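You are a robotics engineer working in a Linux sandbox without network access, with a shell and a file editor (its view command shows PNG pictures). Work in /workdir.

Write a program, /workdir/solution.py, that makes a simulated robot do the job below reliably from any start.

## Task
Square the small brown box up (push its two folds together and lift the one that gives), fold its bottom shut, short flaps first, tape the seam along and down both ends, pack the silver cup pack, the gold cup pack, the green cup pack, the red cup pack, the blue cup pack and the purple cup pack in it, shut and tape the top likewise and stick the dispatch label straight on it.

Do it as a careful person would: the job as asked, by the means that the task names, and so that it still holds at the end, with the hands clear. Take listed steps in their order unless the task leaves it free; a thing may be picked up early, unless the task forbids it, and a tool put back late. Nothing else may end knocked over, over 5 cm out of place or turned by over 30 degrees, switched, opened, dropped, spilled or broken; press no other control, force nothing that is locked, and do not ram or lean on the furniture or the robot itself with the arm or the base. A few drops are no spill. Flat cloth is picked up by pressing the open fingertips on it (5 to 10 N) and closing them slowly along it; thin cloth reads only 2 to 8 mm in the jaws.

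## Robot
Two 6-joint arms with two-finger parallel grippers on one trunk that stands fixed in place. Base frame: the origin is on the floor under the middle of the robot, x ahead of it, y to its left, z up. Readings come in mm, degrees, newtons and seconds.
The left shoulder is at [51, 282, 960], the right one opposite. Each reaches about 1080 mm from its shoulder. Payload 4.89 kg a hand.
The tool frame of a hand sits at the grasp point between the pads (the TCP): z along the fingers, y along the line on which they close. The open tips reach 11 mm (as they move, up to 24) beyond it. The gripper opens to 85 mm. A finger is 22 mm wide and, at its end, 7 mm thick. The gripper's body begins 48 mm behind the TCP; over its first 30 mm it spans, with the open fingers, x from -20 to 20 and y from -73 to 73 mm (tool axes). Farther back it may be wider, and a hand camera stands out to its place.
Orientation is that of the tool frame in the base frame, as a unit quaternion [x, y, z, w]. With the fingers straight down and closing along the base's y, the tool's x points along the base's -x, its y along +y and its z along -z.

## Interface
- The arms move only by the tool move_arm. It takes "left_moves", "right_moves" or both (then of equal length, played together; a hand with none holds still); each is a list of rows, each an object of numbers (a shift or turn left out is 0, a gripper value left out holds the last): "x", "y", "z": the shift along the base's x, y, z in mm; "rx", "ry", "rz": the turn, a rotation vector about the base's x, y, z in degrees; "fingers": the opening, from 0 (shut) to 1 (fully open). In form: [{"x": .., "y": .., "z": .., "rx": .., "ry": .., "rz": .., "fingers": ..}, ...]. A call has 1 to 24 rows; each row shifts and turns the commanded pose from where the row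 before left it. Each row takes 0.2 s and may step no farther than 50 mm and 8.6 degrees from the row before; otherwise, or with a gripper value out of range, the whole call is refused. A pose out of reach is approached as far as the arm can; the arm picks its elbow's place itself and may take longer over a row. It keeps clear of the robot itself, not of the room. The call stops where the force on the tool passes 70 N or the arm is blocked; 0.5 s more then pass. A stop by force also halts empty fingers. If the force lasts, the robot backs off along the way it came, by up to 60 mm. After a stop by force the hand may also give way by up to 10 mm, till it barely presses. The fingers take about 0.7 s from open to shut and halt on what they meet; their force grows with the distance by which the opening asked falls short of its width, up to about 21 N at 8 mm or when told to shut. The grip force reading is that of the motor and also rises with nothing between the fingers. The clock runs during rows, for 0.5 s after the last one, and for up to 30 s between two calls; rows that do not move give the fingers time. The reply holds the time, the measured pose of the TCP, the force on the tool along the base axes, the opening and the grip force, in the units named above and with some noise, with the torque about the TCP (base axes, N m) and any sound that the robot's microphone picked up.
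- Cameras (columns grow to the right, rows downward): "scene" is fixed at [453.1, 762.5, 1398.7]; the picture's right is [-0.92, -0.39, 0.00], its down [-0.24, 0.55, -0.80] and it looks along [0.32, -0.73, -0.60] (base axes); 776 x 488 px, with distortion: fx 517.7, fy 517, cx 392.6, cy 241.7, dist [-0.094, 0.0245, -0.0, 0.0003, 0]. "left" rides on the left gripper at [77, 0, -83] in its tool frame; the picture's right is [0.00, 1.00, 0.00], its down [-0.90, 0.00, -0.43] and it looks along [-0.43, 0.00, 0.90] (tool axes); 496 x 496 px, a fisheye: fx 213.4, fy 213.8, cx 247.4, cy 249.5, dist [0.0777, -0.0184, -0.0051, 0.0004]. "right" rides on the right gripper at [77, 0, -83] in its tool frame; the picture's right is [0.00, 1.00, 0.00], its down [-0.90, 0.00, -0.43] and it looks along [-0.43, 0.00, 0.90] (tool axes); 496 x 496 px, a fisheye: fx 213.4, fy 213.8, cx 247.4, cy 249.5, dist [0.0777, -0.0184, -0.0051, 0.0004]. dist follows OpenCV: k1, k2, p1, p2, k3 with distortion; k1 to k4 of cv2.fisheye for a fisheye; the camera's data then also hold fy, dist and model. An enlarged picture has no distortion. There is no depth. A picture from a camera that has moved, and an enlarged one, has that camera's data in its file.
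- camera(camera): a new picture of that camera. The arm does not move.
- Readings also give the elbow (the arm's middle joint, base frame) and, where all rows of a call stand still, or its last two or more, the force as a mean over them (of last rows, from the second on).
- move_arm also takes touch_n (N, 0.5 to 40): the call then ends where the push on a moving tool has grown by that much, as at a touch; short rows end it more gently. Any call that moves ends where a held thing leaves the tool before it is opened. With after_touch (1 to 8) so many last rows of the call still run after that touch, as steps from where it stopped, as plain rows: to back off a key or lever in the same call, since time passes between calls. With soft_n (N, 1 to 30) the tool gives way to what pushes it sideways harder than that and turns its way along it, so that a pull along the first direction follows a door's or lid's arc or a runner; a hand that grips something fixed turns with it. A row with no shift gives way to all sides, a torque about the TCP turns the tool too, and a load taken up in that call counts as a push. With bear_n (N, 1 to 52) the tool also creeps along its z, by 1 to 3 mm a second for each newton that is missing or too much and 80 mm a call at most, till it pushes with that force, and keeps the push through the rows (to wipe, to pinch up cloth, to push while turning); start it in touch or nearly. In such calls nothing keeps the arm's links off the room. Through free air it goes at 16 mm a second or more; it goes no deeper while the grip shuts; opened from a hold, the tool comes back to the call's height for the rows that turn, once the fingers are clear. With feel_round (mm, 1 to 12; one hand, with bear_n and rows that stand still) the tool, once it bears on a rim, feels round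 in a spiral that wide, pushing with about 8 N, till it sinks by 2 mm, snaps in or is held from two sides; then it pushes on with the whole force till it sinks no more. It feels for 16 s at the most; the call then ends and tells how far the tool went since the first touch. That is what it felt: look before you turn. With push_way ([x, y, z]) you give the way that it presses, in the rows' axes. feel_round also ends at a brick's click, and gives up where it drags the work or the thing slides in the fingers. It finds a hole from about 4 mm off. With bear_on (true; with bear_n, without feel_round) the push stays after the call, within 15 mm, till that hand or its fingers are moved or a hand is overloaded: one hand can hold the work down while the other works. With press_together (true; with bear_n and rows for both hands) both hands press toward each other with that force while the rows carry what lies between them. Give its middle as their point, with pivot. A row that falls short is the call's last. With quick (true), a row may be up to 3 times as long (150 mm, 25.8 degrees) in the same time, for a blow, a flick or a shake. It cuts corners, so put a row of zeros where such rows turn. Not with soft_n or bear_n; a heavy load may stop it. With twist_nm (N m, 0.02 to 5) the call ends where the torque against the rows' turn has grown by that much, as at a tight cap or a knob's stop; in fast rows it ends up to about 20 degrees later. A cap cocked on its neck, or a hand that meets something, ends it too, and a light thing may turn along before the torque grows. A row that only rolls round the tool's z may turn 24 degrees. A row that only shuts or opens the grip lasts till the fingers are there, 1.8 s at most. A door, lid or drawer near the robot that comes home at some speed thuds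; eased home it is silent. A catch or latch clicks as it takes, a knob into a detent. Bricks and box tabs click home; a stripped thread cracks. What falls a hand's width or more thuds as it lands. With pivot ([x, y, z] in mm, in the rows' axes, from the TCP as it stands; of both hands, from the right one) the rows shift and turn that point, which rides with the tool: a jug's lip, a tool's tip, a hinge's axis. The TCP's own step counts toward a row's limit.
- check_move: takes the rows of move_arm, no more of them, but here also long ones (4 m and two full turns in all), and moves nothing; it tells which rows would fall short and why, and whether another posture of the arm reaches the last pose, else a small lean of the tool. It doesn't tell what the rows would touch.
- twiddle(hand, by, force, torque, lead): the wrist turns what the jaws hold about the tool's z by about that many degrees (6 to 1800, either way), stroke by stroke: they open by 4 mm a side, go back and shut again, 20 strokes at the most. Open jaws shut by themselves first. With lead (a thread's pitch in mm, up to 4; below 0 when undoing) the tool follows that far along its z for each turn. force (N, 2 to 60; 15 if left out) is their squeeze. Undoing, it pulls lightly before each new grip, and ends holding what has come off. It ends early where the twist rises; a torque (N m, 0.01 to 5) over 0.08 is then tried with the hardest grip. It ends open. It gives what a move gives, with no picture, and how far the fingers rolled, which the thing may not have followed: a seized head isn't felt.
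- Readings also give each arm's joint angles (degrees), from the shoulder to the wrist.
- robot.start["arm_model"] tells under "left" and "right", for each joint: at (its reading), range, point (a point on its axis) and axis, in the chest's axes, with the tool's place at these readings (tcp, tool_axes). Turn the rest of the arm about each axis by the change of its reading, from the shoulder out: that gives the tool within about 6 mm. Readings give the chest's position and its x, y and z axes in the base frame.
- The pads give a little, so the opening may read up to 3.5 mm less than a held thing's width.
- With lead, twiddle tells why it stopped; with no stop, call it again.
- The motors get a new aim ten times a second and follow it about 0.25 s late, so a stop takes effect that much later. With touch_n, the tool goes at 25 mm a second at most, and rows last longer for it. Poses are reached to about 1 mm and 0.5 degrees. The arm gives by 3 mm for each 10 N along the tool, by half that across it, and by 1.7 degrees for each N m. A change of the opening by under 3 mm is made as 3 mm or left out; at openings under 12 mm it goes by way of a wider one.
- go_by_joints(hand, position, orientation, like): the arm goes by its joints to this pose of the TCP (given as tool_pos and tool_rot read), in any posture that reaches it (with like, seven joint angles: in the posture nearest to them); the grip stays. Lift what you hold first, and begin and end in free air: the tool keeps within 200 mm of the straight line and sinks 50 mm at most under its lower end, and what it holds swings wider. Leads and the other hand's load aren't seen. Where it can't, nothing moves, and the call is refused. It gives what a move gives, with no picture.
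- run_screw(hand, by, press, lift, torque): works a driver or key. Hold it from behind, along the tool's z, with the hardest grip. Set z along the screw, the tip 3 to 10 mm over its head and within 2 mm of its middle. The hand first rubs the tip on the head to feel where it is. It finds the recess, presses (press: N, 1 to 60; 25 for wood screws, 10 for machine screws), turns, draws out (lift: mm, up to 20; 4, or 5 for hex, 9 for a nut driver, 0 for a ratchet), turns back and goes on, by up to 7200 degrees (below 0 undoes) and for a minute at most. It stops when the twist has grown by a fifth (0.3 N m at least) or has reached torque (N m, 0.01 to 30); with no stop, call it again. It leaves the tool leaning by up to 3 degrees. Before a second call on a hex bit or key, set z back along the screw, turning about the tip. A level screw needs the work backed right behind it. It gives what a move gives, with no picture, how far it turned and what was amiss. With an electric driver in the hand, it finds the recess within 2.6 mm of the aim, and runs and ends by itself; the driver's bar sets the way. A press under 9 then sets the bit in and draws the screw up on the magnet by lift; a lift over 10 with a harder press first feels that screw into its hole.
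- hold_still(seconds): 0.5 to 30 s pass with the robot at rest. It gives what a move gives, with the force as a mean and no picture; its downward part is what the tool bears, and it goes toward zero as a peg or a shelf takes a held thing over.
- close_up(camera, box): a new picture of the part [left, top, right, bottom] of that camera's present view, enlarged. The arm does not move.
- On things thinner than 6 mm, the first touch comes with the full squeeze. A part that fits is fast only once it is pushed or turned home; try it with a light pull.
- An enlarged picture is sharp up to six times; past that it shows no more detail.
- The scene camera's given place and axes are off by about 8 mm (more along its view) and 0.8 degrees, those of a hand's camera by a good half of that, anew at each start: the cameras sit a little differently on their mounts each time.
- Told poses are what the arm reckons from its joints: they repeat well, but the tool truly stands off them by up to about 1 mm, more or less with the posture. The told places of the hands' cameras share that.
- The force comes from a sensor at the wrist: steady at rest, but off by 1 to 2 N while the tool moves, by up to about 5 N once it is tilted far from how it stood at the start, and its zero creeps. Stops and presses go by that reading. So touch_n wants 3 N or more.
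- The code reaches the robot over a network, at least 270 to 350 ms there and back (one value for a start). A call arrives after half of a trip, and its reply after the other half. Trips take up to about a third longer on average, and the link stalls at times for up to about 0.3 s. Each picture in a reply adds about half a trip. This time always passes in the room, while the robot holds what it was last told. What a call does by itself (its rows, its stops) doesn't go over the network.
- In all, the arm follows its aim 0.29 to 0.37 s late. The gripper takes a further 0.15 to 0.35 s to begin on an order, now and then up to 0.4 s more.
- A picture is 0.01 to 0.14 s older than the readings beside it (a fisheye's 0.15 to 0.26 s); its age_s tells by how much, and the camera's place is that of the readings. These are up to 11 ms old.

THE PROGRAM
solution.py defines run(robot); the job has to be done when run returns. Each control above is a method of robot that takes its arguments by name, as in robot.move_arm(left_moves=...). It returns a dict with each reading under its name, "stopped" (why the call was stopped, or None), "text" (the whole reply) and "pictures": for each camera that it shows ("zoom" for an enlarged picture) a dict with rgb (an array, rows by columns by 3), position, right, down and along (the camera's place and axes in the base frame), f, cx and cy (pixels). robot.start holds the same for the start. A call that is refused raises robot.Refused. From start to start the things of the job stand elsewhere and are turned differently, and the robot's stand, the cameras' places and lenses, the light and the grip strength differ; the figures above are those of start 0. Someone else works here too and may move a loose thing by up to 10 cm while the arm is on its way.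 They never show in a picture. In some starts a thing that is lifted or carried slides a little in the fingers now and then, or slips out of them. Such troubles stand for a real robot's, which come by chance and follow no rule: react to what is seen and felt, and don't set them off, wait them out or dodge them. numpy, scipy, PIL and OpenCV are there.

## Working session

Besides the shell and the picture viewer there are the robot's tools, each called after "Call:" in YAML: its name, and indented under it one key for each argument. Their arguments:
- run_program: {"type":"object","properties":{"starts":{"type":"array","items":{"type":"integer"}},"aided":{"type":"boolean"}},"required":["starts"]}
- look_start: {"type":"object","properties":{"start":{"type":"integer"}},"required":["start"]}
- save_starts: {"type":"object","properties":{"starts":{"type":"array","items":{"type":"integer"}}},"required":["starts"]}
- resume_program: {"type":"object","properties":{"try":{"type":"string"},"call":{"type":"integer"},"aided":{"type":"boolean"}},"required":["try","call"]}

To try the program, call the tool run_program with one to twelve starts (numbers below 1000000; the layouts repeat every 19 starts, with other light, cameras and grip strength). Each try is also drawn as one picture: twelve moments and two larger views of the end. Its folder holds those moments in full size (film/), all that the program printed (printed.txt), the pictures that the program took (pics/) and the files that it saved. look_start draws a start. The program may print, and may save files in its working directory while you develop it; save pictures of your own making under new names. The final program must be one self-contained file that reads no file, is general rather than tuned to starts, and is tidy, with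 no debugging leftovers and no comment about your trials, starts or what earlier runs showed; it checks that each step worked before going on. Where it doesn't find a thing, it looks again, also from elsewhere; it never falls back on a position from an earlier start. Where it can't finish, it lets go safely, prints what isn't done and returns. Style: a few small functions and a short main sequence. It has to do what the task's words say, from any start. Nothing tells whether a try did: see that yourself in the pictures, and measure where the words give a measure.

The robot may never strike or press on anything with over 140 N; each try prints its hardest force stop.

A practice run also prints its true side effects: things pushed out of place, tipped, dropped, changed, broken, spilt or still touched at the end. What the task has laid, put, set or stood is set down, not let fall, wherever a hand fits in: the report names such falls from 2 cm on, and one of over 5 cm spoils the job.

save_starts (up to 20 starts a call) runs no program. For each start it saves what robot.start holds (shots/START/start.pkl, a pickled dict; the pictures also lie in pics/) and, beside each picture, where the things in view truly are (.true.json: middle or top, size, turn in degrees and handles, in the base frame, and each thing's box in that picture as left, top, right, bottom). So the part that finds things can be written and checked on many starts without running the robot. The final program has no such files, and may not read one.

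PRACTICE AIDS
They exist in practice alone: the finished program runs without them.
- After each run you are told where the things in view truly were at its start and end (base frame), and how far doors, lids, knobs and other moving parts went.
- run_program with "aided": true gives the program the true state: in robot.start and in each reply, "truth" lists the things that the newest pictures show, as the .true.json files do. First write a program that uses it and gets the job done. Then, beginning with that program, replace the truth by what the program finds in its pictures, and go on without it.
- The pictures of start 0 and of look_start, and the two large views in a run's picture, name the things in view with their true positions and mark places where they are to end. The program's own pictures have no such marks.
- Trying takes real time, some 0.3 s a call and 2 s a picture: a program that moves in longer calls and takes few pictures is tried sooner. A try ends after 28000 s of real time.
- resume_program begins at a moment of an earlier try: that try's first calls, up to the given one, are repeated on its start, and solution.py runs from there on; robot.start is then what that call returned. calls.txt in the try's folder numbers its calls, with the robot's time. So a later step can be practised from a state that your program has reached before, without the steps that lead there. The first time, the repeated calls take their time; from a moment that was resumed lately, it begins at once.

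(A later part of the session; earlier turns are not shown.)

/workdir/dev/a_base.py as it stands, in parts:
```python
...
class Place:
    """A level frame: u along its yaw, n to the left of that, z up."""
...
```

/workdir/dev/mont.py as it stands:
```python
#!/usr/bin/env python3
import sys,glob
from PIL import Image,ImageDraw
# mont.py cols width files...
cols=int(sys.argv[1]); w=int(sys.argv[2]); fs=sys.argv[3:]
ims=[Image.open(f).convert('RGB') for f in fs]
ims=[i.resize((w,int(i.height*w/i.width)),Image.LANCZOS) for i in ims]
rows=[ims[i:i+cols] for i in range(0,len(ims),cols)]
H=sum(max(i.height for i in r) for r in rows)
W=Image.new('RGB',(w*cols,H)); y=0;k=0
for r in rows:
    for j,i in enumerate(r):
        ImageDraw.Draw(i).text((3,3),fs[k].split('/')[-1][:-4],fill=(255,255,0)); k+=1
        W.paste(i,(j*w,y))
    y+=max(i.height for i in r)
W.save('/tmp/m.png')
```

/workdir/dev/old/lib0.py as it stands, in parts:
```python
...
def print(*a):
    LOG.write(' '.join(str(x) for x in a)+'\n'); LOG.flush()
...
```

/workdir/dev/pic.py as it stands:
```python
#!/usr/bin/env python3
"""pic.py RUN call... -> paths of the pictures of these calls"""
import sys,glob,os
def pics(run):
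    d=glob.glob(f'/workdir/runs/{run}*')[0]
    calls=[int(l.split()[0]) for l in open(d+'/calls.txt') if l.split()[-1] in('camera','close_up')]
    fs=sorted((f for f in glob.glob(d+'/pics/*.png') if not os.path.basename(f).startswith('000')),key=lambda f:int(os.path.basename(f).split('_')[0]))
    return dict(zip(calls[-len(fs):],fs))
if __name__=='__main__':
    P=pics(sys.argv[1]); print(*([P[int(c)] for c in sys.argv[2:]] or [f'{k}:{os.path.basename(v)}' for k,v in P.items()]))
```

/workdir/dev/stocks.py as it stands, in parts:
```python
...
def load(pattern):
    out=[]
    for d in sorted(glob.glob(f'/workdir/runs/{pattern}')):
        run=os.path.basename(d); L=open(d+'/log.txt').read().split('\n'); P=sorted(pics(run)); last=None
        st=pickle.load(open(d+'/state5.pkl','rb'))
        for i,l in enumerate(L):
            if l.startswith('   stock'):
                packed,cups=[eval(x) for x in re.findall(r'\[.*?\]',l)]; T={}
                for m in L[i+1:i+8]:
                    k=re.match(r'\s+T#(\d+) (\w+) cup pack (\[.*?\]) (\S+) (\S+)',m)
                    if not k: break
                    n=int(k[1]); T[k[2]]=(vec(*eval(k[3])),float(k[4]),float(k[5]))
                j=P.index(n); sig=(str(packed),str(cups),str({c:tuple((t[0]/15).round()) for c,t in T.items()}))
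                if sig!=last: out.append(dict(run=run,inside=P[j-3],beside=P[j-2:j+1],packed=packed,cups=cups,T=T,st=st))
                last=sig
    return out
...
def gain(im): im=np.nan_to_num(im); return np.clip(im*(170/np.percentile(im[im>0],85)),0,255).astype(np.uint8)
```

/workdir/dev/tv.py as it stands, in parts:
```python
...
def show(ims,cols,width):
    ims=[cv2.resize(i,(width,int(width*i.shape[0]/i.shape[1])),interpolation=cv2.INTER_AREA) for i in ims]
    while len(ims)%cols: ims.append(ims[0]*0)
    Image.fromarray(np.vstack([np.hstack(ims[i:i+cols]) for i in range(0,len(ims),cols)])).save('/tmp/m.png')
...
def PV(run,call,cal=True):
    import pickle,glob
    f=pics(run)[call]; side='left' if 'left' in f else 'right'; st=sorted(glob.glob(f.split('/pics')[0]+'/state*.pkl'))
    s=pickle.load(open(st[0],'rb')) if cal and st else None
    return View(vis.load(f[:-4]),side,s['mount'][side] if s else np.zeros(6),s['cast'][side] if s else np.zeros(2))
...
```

View /tmp/m.png

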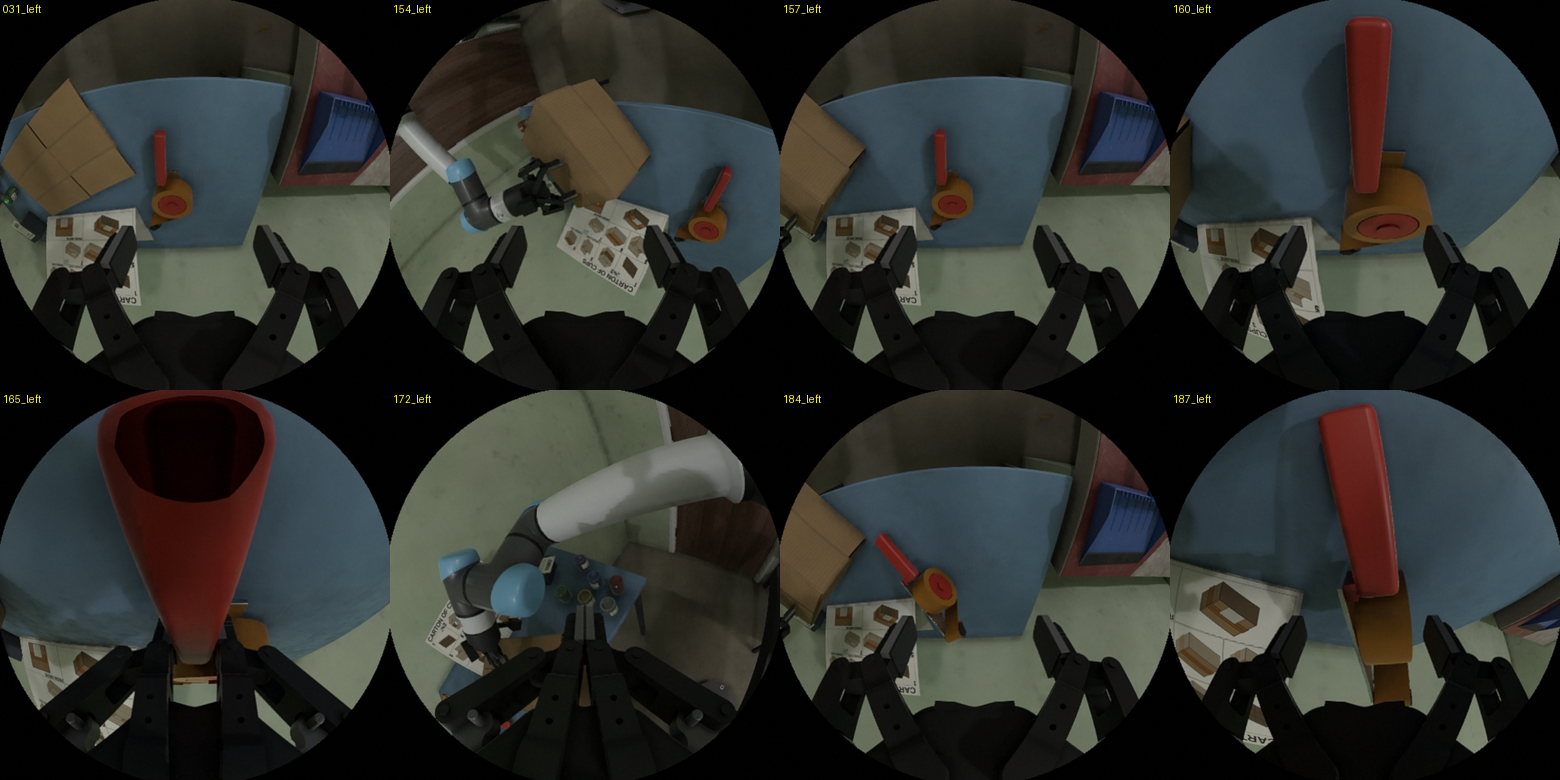

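```bash
cd /workdir/dev; python3 pic.py 054_start88 | tr ' ' '\n' | tail -14 | tr '\n' ' '; sed -n 118,135p ../runs/054_start88/calls.txt | tr '\n' ';'; cat vis.py | head -50; ls ../runs/054_start88/film; python3 mont.py 3 520 ../runs/054_start88/pics/{184,187,192,195,199,203}_left.png
```

```text
105:132_right.png 123:154_left.png 126:157_left.png 129:160_left.png 133:165_left.png 139:172_left.png 150:184_left.png 153:187_left.png 157:192_left.png 160:195_left.png 164:199_left.png 167:203_left.png 171:207_left.png 174:210_left.png 118 262.6 s move_arm;119 265.3 s move_arm;120 267.5 s move_arm;121 268.8 s move_arm;122 270.1 s hold_still;123 270.4 s camera;124 272.8 s move_arm;125 274.1 s hold_still;126 274.4 s camera;127 277.0 s move_arm;128 278.3 s hold_still;129 278.6 s camera;130 281.2 s move_arm;131 283.3 s move_arm;132 284.6 s hold_still;133 284.9 s camera;134 290.3 s move_arm;135 293.0 s move_arm;import numpy as np,json,cv2
from PIL import Image
def load(n):
    p=json.load(open(n+'.json')); p['rgb']=np.array(Image.open(n+'.png').convert('RGB'))
    for k in('position','right','down','along'): p[k]=np.array(p[k],float)
    return p
def axes(p): return np.array([p['right'],p['down'],p['along']])
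def project(p,X):
    X=np.asarray(X,float); c=(X-p['position'])@axes(p).T
    m=p.get('model'); r=np.hypot(c[...,0],c[...,1])+1e-9
    if m=='fisheye':
        t=np.arctan2(r,c[...,2]); k=p['dist']; s=t*(1+k[0]*t**2+k[1]*t**4+k[2]*t**6+k[3]*t**8)/r
    elif m=='radial':
        q=(r/c[...,2])**2; k=p['dist']; s=(1+k[0]*q+k[1]*q*q)/c[...,2]
    else: s=1/c[...,2]
    return np.stack([p['cx']+p['f']*s*c[...,0],p['cy']+p.get('fy',p['f'])*s*c[...,1]],-1)
def ray(p,uv):
    uv=np.asarray(uv,float); x=(uv[...,0]-p['cx'])/p['f']; y=(uv[...,1]-p['cy'])/p.get('fy',p['f']); m=p.get('model'); r=np.hypot(x,y)+1e-9
    if m=='fisheye':
        k=p['dist']; t=r.copy()
        for _ in range(12): t=r/(1+k[0]*t**2+k[1]*t**4+k[2]*t**6+k[3]*t**8)
        d=np.stack([x/r*np.sin(t),y/r*np.sin(t),np.cos(t)],-1)
    else:
        s=np.ones_like(r)
        if m=='radial':
            k=p['dist']
            for _ in range(12): q=(r*s)**2; s=1/(1+k[0]*q+k[1]*q*q)
        d=np.stack([x*s,y*s,np.ones_like(x)],-1)
    return d@axes(p)
def onz(p,uv,z):
    d=ray(p,uv); return p['position']+d*((z-p['position'][2])/d[...,2])[...,None]
def tri(obs):
    Aa=np.zeros((3,3));b=np.zeros(3)
    for p,uv in obs:
        d=ray(p,uv); d/=np.linalg.norm(d); Mm=np.eye(3)-np.outer(d,d); Aa+=Mm; b+=Mm@p['position']
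    return np.linalg.solve(Aa,b)
def ortho(p,x0,x1,y0,y1,z,s=2,grid=50):
    """top view, up=+x, left=+y"""
    xs=np.arange(x1,x0,-1/s); ys=np.arange(y1,y0,-1/s)
    X=np.stack([*np.meshgrid(xs,ys,indexing='ij'),np.full((len(xs),len(ys)),z)],-1)
    uv=project(p,X).astype(np.float32); im=cv2.remap(p['rgb'],uv[...,0],uv[...,1],cv2.INTER_CUBIC)
    if grid:
        o=im.copy()
        for x in range(int(np.ceil(x0/grid))*grid,int(x1),grid): r=int((x1-x)*s); cv2.line(o,(0,r),(9999,r),(255,255,255)); cv2.putText(im,str(x),(0,r),0,.4,(255,255,0))
        for y in range(int(np.ceil(y0/grid))*grid,int(y1),grid): c=int((y1-y)*s); cv2.line(o,(c,0),(c,9999),(255,255,255)); cv2.putText(im,str(y),(c,12),0,.4,(255,255,0))
        im=cv2.addWeighted(im,.8,o,.2,0)
    return im
00_0s.png
01_17s.png
02_42s.png
03_62s.png
04_83s.png
05_112s.png
06_140s.png
07_179s.png
08_212s.png
09_252s.png
10_321s.png
11_373s.png
```

View /tmp/m.png

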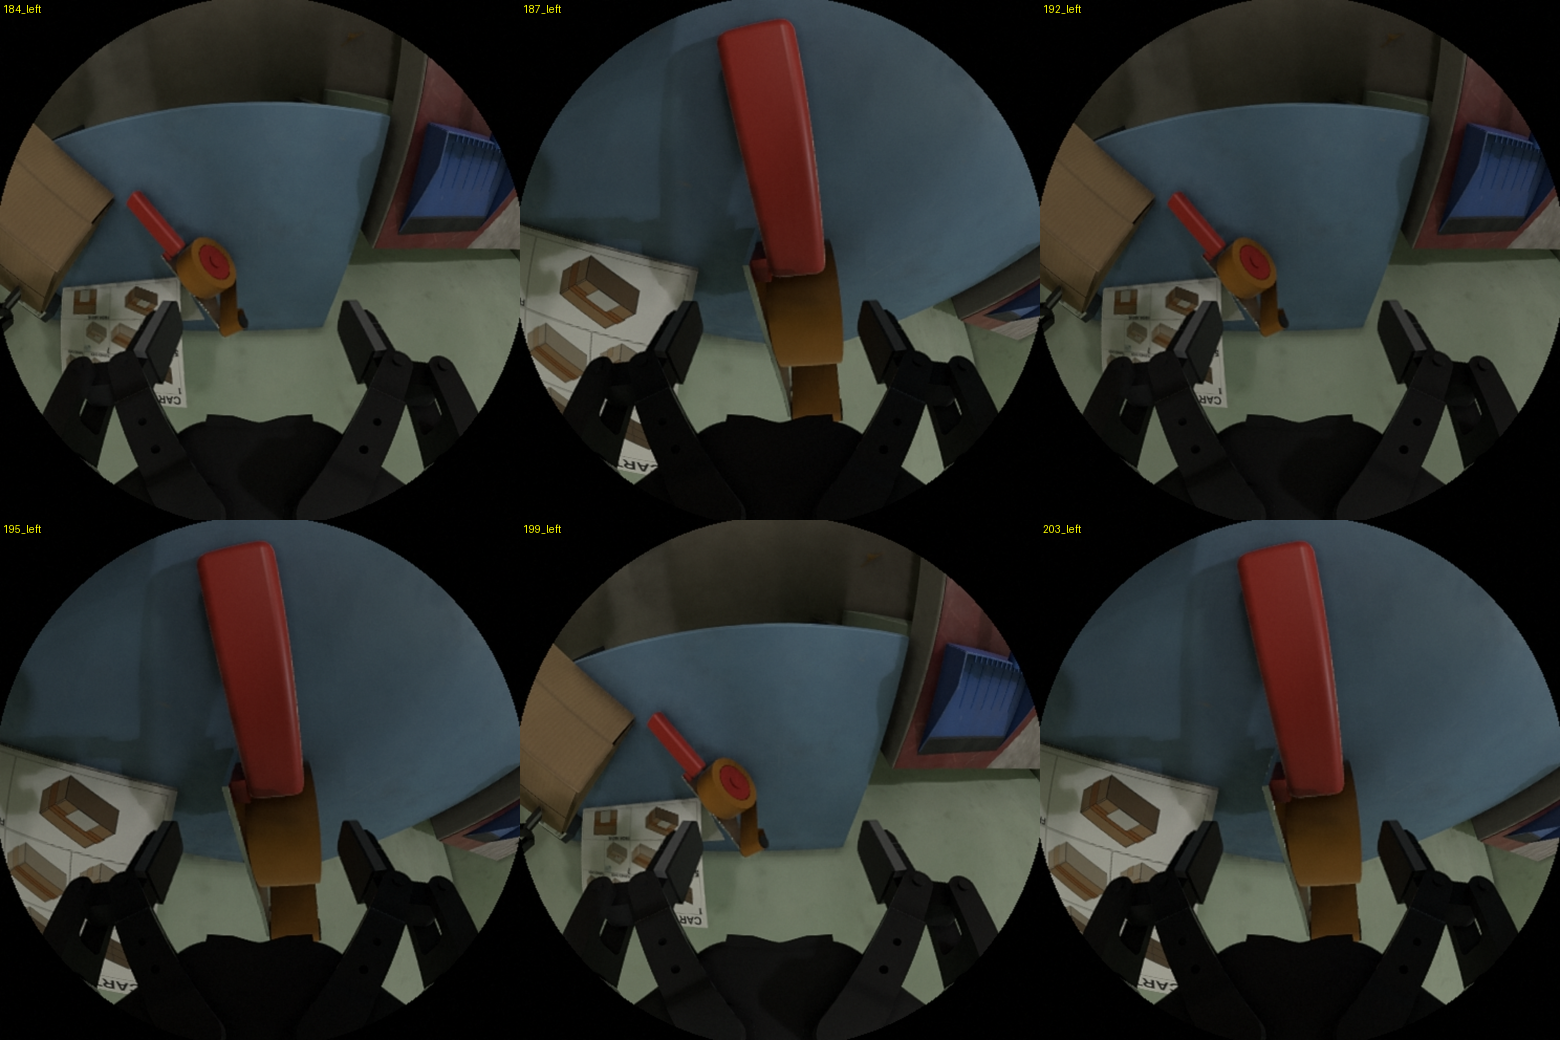

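```bash
cd /workdir/runs; for d in 041_start27 041_start29 051_start57 051_start61 053_start67; do echo "== $d"; grep -n -B3 -A2 "left the tool" $d/log.txt | grep -A6 -B4 -i "cup" | cut -c1-190 | head -24; done 2>&1 | head -120
```

```text
== 041_start27
16:   ! #48 move_arm 94.1 stopped in row 3 (right hand): the held thing left the tool; the commanded pose is now the
17-   locate brown [718.9 205.6  89.1] 0.99
18-     T#53 bbf=0 bw=178 fbf=0 ftf=0 lbf=0 ltf=0 lw=2 | in [674.0, 294.0, 833.0] -90.0 | front [719.0, 293.0, 742.0] -90.0 0
--
111-     T#268 red cup pack [641.0, -173.0, 774.0] 134.0 0
112-   cup red [ 640. -172.  803.] 0.92
113-     T#271 red cup pack [641.0, -173.0, 774.0] 134.0 0
114:   ! #273 move_arm 585.8 stopped in row 1 (right hand): the held thing left the tool; the commanded pose is now the
115-cup, way (205, 10) #274 t=587 | r e[-0.7  0.4  0.4] F[0.0,-0.4,0.9] w48.4
116-   sag 0 0.86 true [-0.3 -0.2 -0.8] t0
--
126-     T#296 blue cup pack [780.0, -174.0, 774.0] -89.0 0
127-cup, way (205, 10) #299 t=634 | r e[-0.2 -0.2  0.8] F[0.7,-0.1,1.0] w49.1
128-   sag 0 0.81 true [-1.1 -0.1 -1.3] t0
129:   ! #303 move_arm 640.7 heard: thud stopped in row 10 (right hand): the held thing left the tool; the commanded pose is now th
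130-   ! #304 move_arm 642.0 heard: thud, thud
131-   sag 0 0.36 true [ -82.   200.1 -205.5] t0
== 041_start29
88:   ! #216 move_arm 469.1 stopped in row 10 (right hand): the held thing left the tool; the commanded pose is now th
89-set #217 t=470 | r e[-0.4 -0.   0.7] F[0.1,-0.3,0.8] w48.9
90-   snap silver #221
--
97-     T#233 gold cup pack [865.0, -132.0, 774.0] -127.0 0
98-   cup gold [ 863. -132.  803.] 0.87
99-     T#236 gold cup pack [865.0, -132.0, 774.0] -127.0 0
100:   ! #238 move_arm 505.5 stopped in row 1 (right hand): the held thing left the tool; the commanded pose is now the
101-cup, way (205, 10) #239 t=507 | r e[-0.5  0.1 -0.1] F[0.2,0.3,0.9] w49.1
102-   sag 0 0.85 true [ 2.6 -0.1  0. ] t0
--
132-     T#308 blue cup pack [803.0, -262.0, 774.0] -86.0 0
133-   cup blue [ 804. -262.  803.] 0.9
134-     T#311 blue cup pack [803.0, -262.0, 774.0] -86.0 0
135:   ! #313 move_arm 639.2 stopped in row 1 (right hand): the held thing left the tool; the commanded pose is now the
136-cup, way (165, 10) #314 t=641 | r e[0.1 0.  0.3] F[0.6,0.4,0.2] w49.1
137-   sag 0 0.94 true [ 1.4 -1.2 -0.1] t0
--
147-cup, way (205, 10) #339 t=682 | r e[-0.1  0.3  0.4] F[0.9,0.4,2.0] w49.1
148-   sag 0 0.89 true [ 1.2 -0.3  0.1] t0
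149-   sag 0 0.89 true [ 1.6  0.8 -0.2] t1
150:   ! #346 move_arm 693.2 heard: thud stopped in row 9 (right hand): the held thing left the tool; the commanded pose is now the
151-   sag 4 0.22 true [-27.9  51.9 -99.3] t0
152-   cup purple [694.   1. 803.] 0.3
== 051_start57
16:   ! #48 move_arm 87.6 stopped in row 3 (left hand): the held thing left the tool; the commanded pose is now the 
17-   locate brown [717.5 214.2  91.1] 0.99
18-     T#53 bbf=0 bw=178 fbf=0 ftf=0 lbf=0 ltf=0 lw=2 | in [671.0, 304.0, 833.0] -89.0 | front [715.0, 304.0, 742.0] -89.0 0
--
93-     T#224 gold cup pack [975.0, -240.0, 774.0] 172.0 0
94-cup, way (215, 10) #227 t=488 | r e[-0.5  0.1  0.1] F[-0.3,-0.8,-0.9] w49.2
95-   low way (30, 185, 95) 2.5
96:   ! #228 move_arm 489.3 stopped in row 1 (right hand): the held thing left the tool; the commanded pose is now the
97-   sag 0 0.86 true [1.8 0.7 0.9] t0
98-   sag 0 0.81 true [-0.2  2.1  0.9] t0
--
119-cup, way (235, 10) #271 t=568 | r e[-0.4  0.1 -0.4] F[-0.2,-1.1,0.1] w48.8
120-   low way (30, 245, 20) 5.5
121-   sag 0 0.84 true [ 0.4 -1.4  0.2] t0
122:   ! #277 move_arm 580.7 stopped in row 5 (right hand): the held thing left the tool; the commanded pose is now the
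123-   sag 16 0.34 true [   6.3  -87.3 -157.7] t0
124-   cup green [799. -66. 803.] -0.13
--
138-     T#299 red cup pack [664.0, -228.0, 774.0] -95.0 0
139-cup, way (105, 10) #302 t=630 | r e[ 0.   0.4 -0.2] F[-1.1,0.5,-0.2] w49.2
140-   low way (-30, 245, 20) 4.9
141:   ! #303 move_arm 631.1 stopped in row 1 (right hand): the held thing left the tool; the commanded pose is now the
142-   sag 0 0.79 true [ 0.7 -0.8  0.6] t0
143-   sag 0 0.81 true [-0.4 -1.4  0.7] t0
== 051_start61
16:   ! #48 move_arm 87.9 stopped in row 3 (right hand): the held thing left the tool; the commanded pose is now the
17-   locate brown [717.5 269.9  90. ] 1.0
18-     T#53 bbf=0 btf=0 bw=178 fbf=0 ftf=0 lbf=0 lw=2 | in [674.0, 359.0, 833.0] -90.0 | front [718.0, 359.0, 742.0] -90.0 0
--
119-cup, way (325, 10) #295 t=633 | r e[ 0.6  0.4 -0.4] F[0.5,0.5,1.8] w48.9
120-   low way (30, 185, 20) 7.5
121-   sag 4 0.94 true [1.7 0.4 0.2] t0
122:   ! #301 move_arm 647.6 stopped in row 13 (right hand): the held thing left the tool; the commanded pose is now th
123-set #302 t=649 | r e[ 0.1 -0.2  1.1] F[0.9,2.3,2.6] w48.9
124-   stands 0.97 [  2.    0.2 -49.2] t0
--
138-cup, way (95, 10) #338 t=712 | r e[-0.2  0.1 -0.1] F[0.0,0.3,1.5] w48.9
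139-   low way (30, 245, 20) 5.5
140-   sag 0 0.92 true [-0.4 -0.4 -0.4] t0
141:   ! #343 move_arm 721.4 heard: thud stopped in row 7 (right hand): the held thing left the tool; the commanded pose is now the
142-   sag 0 0.36 true [ 121.6  104.9 -211.5] t180
143-   cup purple [831. -43. 803.] 0.01
--
242-   hanging -0.28292117
243-     T#574 dispatch label [689.0, 185.0, 924.0] -55.0 35
244-dab #580 t=1255 | l e[ 0.7 -0.9  8.6] F[-3.0,-1.0,17.8] w50.8 | r e[-0.8  1.4  0.7] F[0.3,-0.2,3.9] w0.4
245:   ! #581 move_arm 1256.2 stopped in row 2 (left hand): the held thing left the tool; the commanded pose is now the 
246-dab #584 t=1262 | l e[0.7 0.2 8.9] F[-1.5,0.7,18.9] w49.6 | r e[-0.9  1.3  0.5] F[0.6,-1.3,3.2] w0.4
== 053_start67
16:   ! #48 move_arm 88.0 stopped in row 3 (right hand): the held thing left the tool; the commanded pose is now the
17-   locate brown [717.5 165.9  89.5] 1.0
18-     T#53 bbf=0 bw=178 fbf=0 ftf=0 lbf=0 ltf=0 lw=2 | in [675.0, 256.0, 833.0] -90.0 | front [719.0, 256.0, 742.0] -90.0 0
--
141-     T#287 gold cup pack [897.0, -177.0, 774.0] -128.0 0
142-   cup gold [ 896. -177.  803.] 0.96
143-     T#290 gold cup pack [897.0, -177.0, 774.0] -128.0 0
144:   ! #292 move_arm 604.6 stopped in row 1 (right hand): the held thing left the tool; the commanded pose is now the
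145-cup, way (265, 10) #293 t=606 | r e[0.8 0.4 0.2] F[0.0,-0.6,0.1] w48.8
146-   low way (30, 155, 20) 8.5
--
151-     T#308 green cup pack [674.0, -264.0, 774.0] -154.0 0
152-   cup green [ 675. -265.  803.] 0.92
153-     T#311 green cup pack [674.0, -264.0, 774.0] -154.0 0
154:   ! #313 move_arm 643.7 stopped in row 1 (right hand): the held thing left the tool; the commanded pose is now the
155-cup, way (95, 10) #314 t=645 | r e[-0.4  0.7 -0.1] F[0.1,-0.4,1.3] w49.2
156-   low way (0, 245, 20) 5.3
```

```bash
cd /workdir/dev; sed -i 's/j=P.index(n);/j=max(k for k,c in enumerate(P) if c<=n);/' stocks.py; cat > /tmp/t3.py <<'E'
from stocks import *
C=load('053_*')+load('051_*')
pickle.dump(C,open('/tmp/cases.pkl','wb'))
for i,c in enumerate(C):
    box=Place(*c['st']['box'])
    odd={k:(t[0].astype(int).tolist(),int(t[1]),int(t[2])) for k,t in c['T'].items() if k not in c['packed'] and (k not in c['cups'] or t[2]>20)}
    print(i,c['run'][-2:],c['inside'],'box',box.origin[:2].round(),'P',len(c['packed']),'C',len(c['cups']),odd)
E
./py /tmp/t3.py
```

```text
0 65 229 box [710. 127.] P 0 C 6 {}
1 65 258 box [710. 127.] P 0 C 5 {'silver': ([703, 76, 770], 176, 90)}
2 65 286 box [710. 127.] P 0 C 6 {'silver': ([700, -120, 765], 170, 90)}
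3 65 303 box [710. 127.] P 0 C 5 {'silver': ([700, -120, 765], 170, 90)}
4 65 374 box [710. 127.] P 2 C 2 {'silver': ([700, -120, 765], 170, 90), 'red': ([833, 7, 766], -74, 90)}
5 65 455 box [710. 127.] P 4 C 1 {'red': ([833, 7, 766], -74, 90)}
6 66 275 box [709. 129.] P 2 C 3 {'green': ([878, 27, 765], -15, 90)}
7 67 228 box [707. 129.] P 0 C 6 {}
8 67 324 box [707. 129.] P 2 C 3 {'green': ([841, -124, 765], -88, 90)}
9 67 351 box [707. 129.] P 2 C 2 {'green': ([841, -124, 765], -88, 90), 'red': ([-757, -340, 26], -113, 90)}
10 68 280 box [708. 132.] P 2 C 3 {'green': ([671, -148, 765], -65, 90)}
11 68 327 box [708. 132.] P 3 C 2 {'green': ([671, -148, 765], -65, 90)}
12 68 356 box [708. 132.] P 3 C 1 {'green': ([659, -157, 766], -57, 90), 'blue': ([764, -132, 766], 172, 90)}
13 68 382 box [708. 132.] P 3 C 0 {'green': ([659, -157, 766], -57, 90), 'blue': ([779, -138, 766], 175, 90), 'purple': ([664, -6, 765], -126, 90)}
14 68 421 box [708. 132.] P 3 C 1 {'blue': ([779, -138, 766], 175, 90), 'purple': ([664, -6, 765], -126, 90)}
15 68 448 box [708. 132.] P 3 C 1 {'blue': ([779, -138, 766], 175, 90), 'purple': ([664, -6, 765], -126, 90)}
16 68 509 box [708. 132.] P 4 C 1 {'purple': ([664, -6, 765], -126, 90)}
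17 69 232 box [705. 131.] P 0 C 6 {}
18 69 300 box [705. 131.] P 2 C 4 {}
19 69 326 box [705. 131.] P 2 C 3 {'green': ([772, -121, 766], 82, 90)}
20 69 428 box [705. 131.] P 5 C 1 {}
21 70 284 box [707. 132.] P 2 C 3 {'green': ([835, -84, 766], -148, 90)}
22 70 331 box [707. 132.] P 3 C 2 {'green': ([835, -84, 766], -148, 90)}
23 70 360 box [707. 132.] P 3 C 1 {'green': ([835, -84, 766], -148, 90), 'blue': ([643, 179, 773], -17, 90)}
24 71 276 box [711. 130.] P 2 C 3 {}
25 71 305 box [711. 130.] P 2 C 4 {}
26 71 334 box [711. 130.] P 2 C 3 {'green': ([1134, 71, 768], -154, 89)}
27 72 234 box [708. 129.] P 0 C 5 {'silver': ([719, -9, 766], 63, 90)}
28 72 288 box [708. 129.] P 0 C 4 {'silver': ([719, -9, 766], 63, 90)}
29 73 236 box [710. 130.] P 0 C 5 {}
30 73 265 box [710. 130.] P 0 C 6 {}
31 73 294 box [710. 130.] P 0 C 5 {}
32 73 323 box [710. 130.] P 0 C 6 {}
33 73 370 box [710. 130.] P 1 C 5 {}
34 74 297 box [711. 130.] P 3 C 3 {}
35 75 252 box [711. 129.] P 1 C 5 {}
36 75 324 box [711. 129.] P 3 C 2 {'red': ([606, 94, 773], -180, 90)}
37 76 235 box [709. 130.] P 0 C 5 {'silver': ([845, -17, 766], 41, 90)}
38 76 255 box [709. 130.] P 0 C 5 {'silver': ([845, -17, 766], 41, 90)}
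39 76 301 box [709. 130.] P 0 C 6 {'silver': ([845, -17, 766], 41, 90)}
40 76 318 box [709. 130.] P 0 C 5 {'silver': ([845, -17, 766], 41, 90)}
41 76 345 box [709. 130.] P 0 C 5 {'silver': ([961, 46, 765], 27, 90), 'gold': ([803, -53, 766], -66, 90)}
42 76 379 box [709. 130.] P 0 C 6 {'silver': ([961, 46, 765], 27, 90), 'gold': ([803, -53, 766], -66, 90)}
43 76 396 box [709. 130.] P 0 C 5 {'silver': ([961, 46, 765], 27, 90), 'gold': ([803, -53, 766], -66, 90)}
44 76 413 box [709. 130.] P 0 C 6 {'silver': ([961, 46, 765], 27, 90), 'gold': ([803, -53, 766], -66, 90)}
45 76 430 box [709. 130.] P 0 C 5 {'silver': ([961, 46, 765], 27, 90), 'gold': ([803, -53, 766], -66, 90)}
46 76 515 box [709. 130.] P 0 C 6 {'silver': ([961, 46, 765], 27, 90), 'gold': ([803, -53, 766], -66, 90)}
47 76 532 box [709. 130.] P 0 C 5 {'silver': ([961, 46, 765], 27, 90), 'gold': ([803, -53, 766], -66, 90)}
48 76 634 box [709. 130.] P 0 C 6 {'silver': ([961, 46, 765], 27, 90), 'gold': ([803, -53, 766], -66, 90)}
49 76 651 box [709. 130.] P 0 C 5 {'silver': ([961, 46, 765], 27, 90), 'gold': ([803, -53, 766], -66, 90)}
50 57 252 box [709. 128.] P 2 C 4 {}
51 57 283 box [709. 128.] P 2 C 3 {'green': ([801, -64, 765], 137, 90)}
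52 57 389 box [709. 128.] P 5 C 1 {}
53 58 267 box [708. 131.] P 3 C 3 {}
54 60 203 box [708. 130.] P 0 C 6 {}
55 61 349 box [707. 139.] P 5 C 0 {'purple': ([855, 8, 774], 45, 180)}
56 61 389 box [707. 139.] P 5 C 0 {'purple': ([720, -181, 765], -10, 90)}
57 61 428 box [707. 139.] P 5 C 1 {}
```

```bash
cd /workdir/dev; cat > /tmp/t4.py <<'E'
from stocks import *
C=pickle.load(open('/tmp/cases.pkl','rb'))
ims=[]
for i in (1,4,23,36,28,13):
    c=C[i]; v=PV(c['run'],c['inside']); ims.append(gain(np.asarray(v.picture['rgb']).astype(float)))
    if i in (4,13): 
        for b in c['beside']: ims.append(gain(np.asarray(PV(c['run'],b).picture['rgb']).astype(float)))
show(ims,4,400)
E
./py /tmp/t4.py
```

```text
(no output)
```

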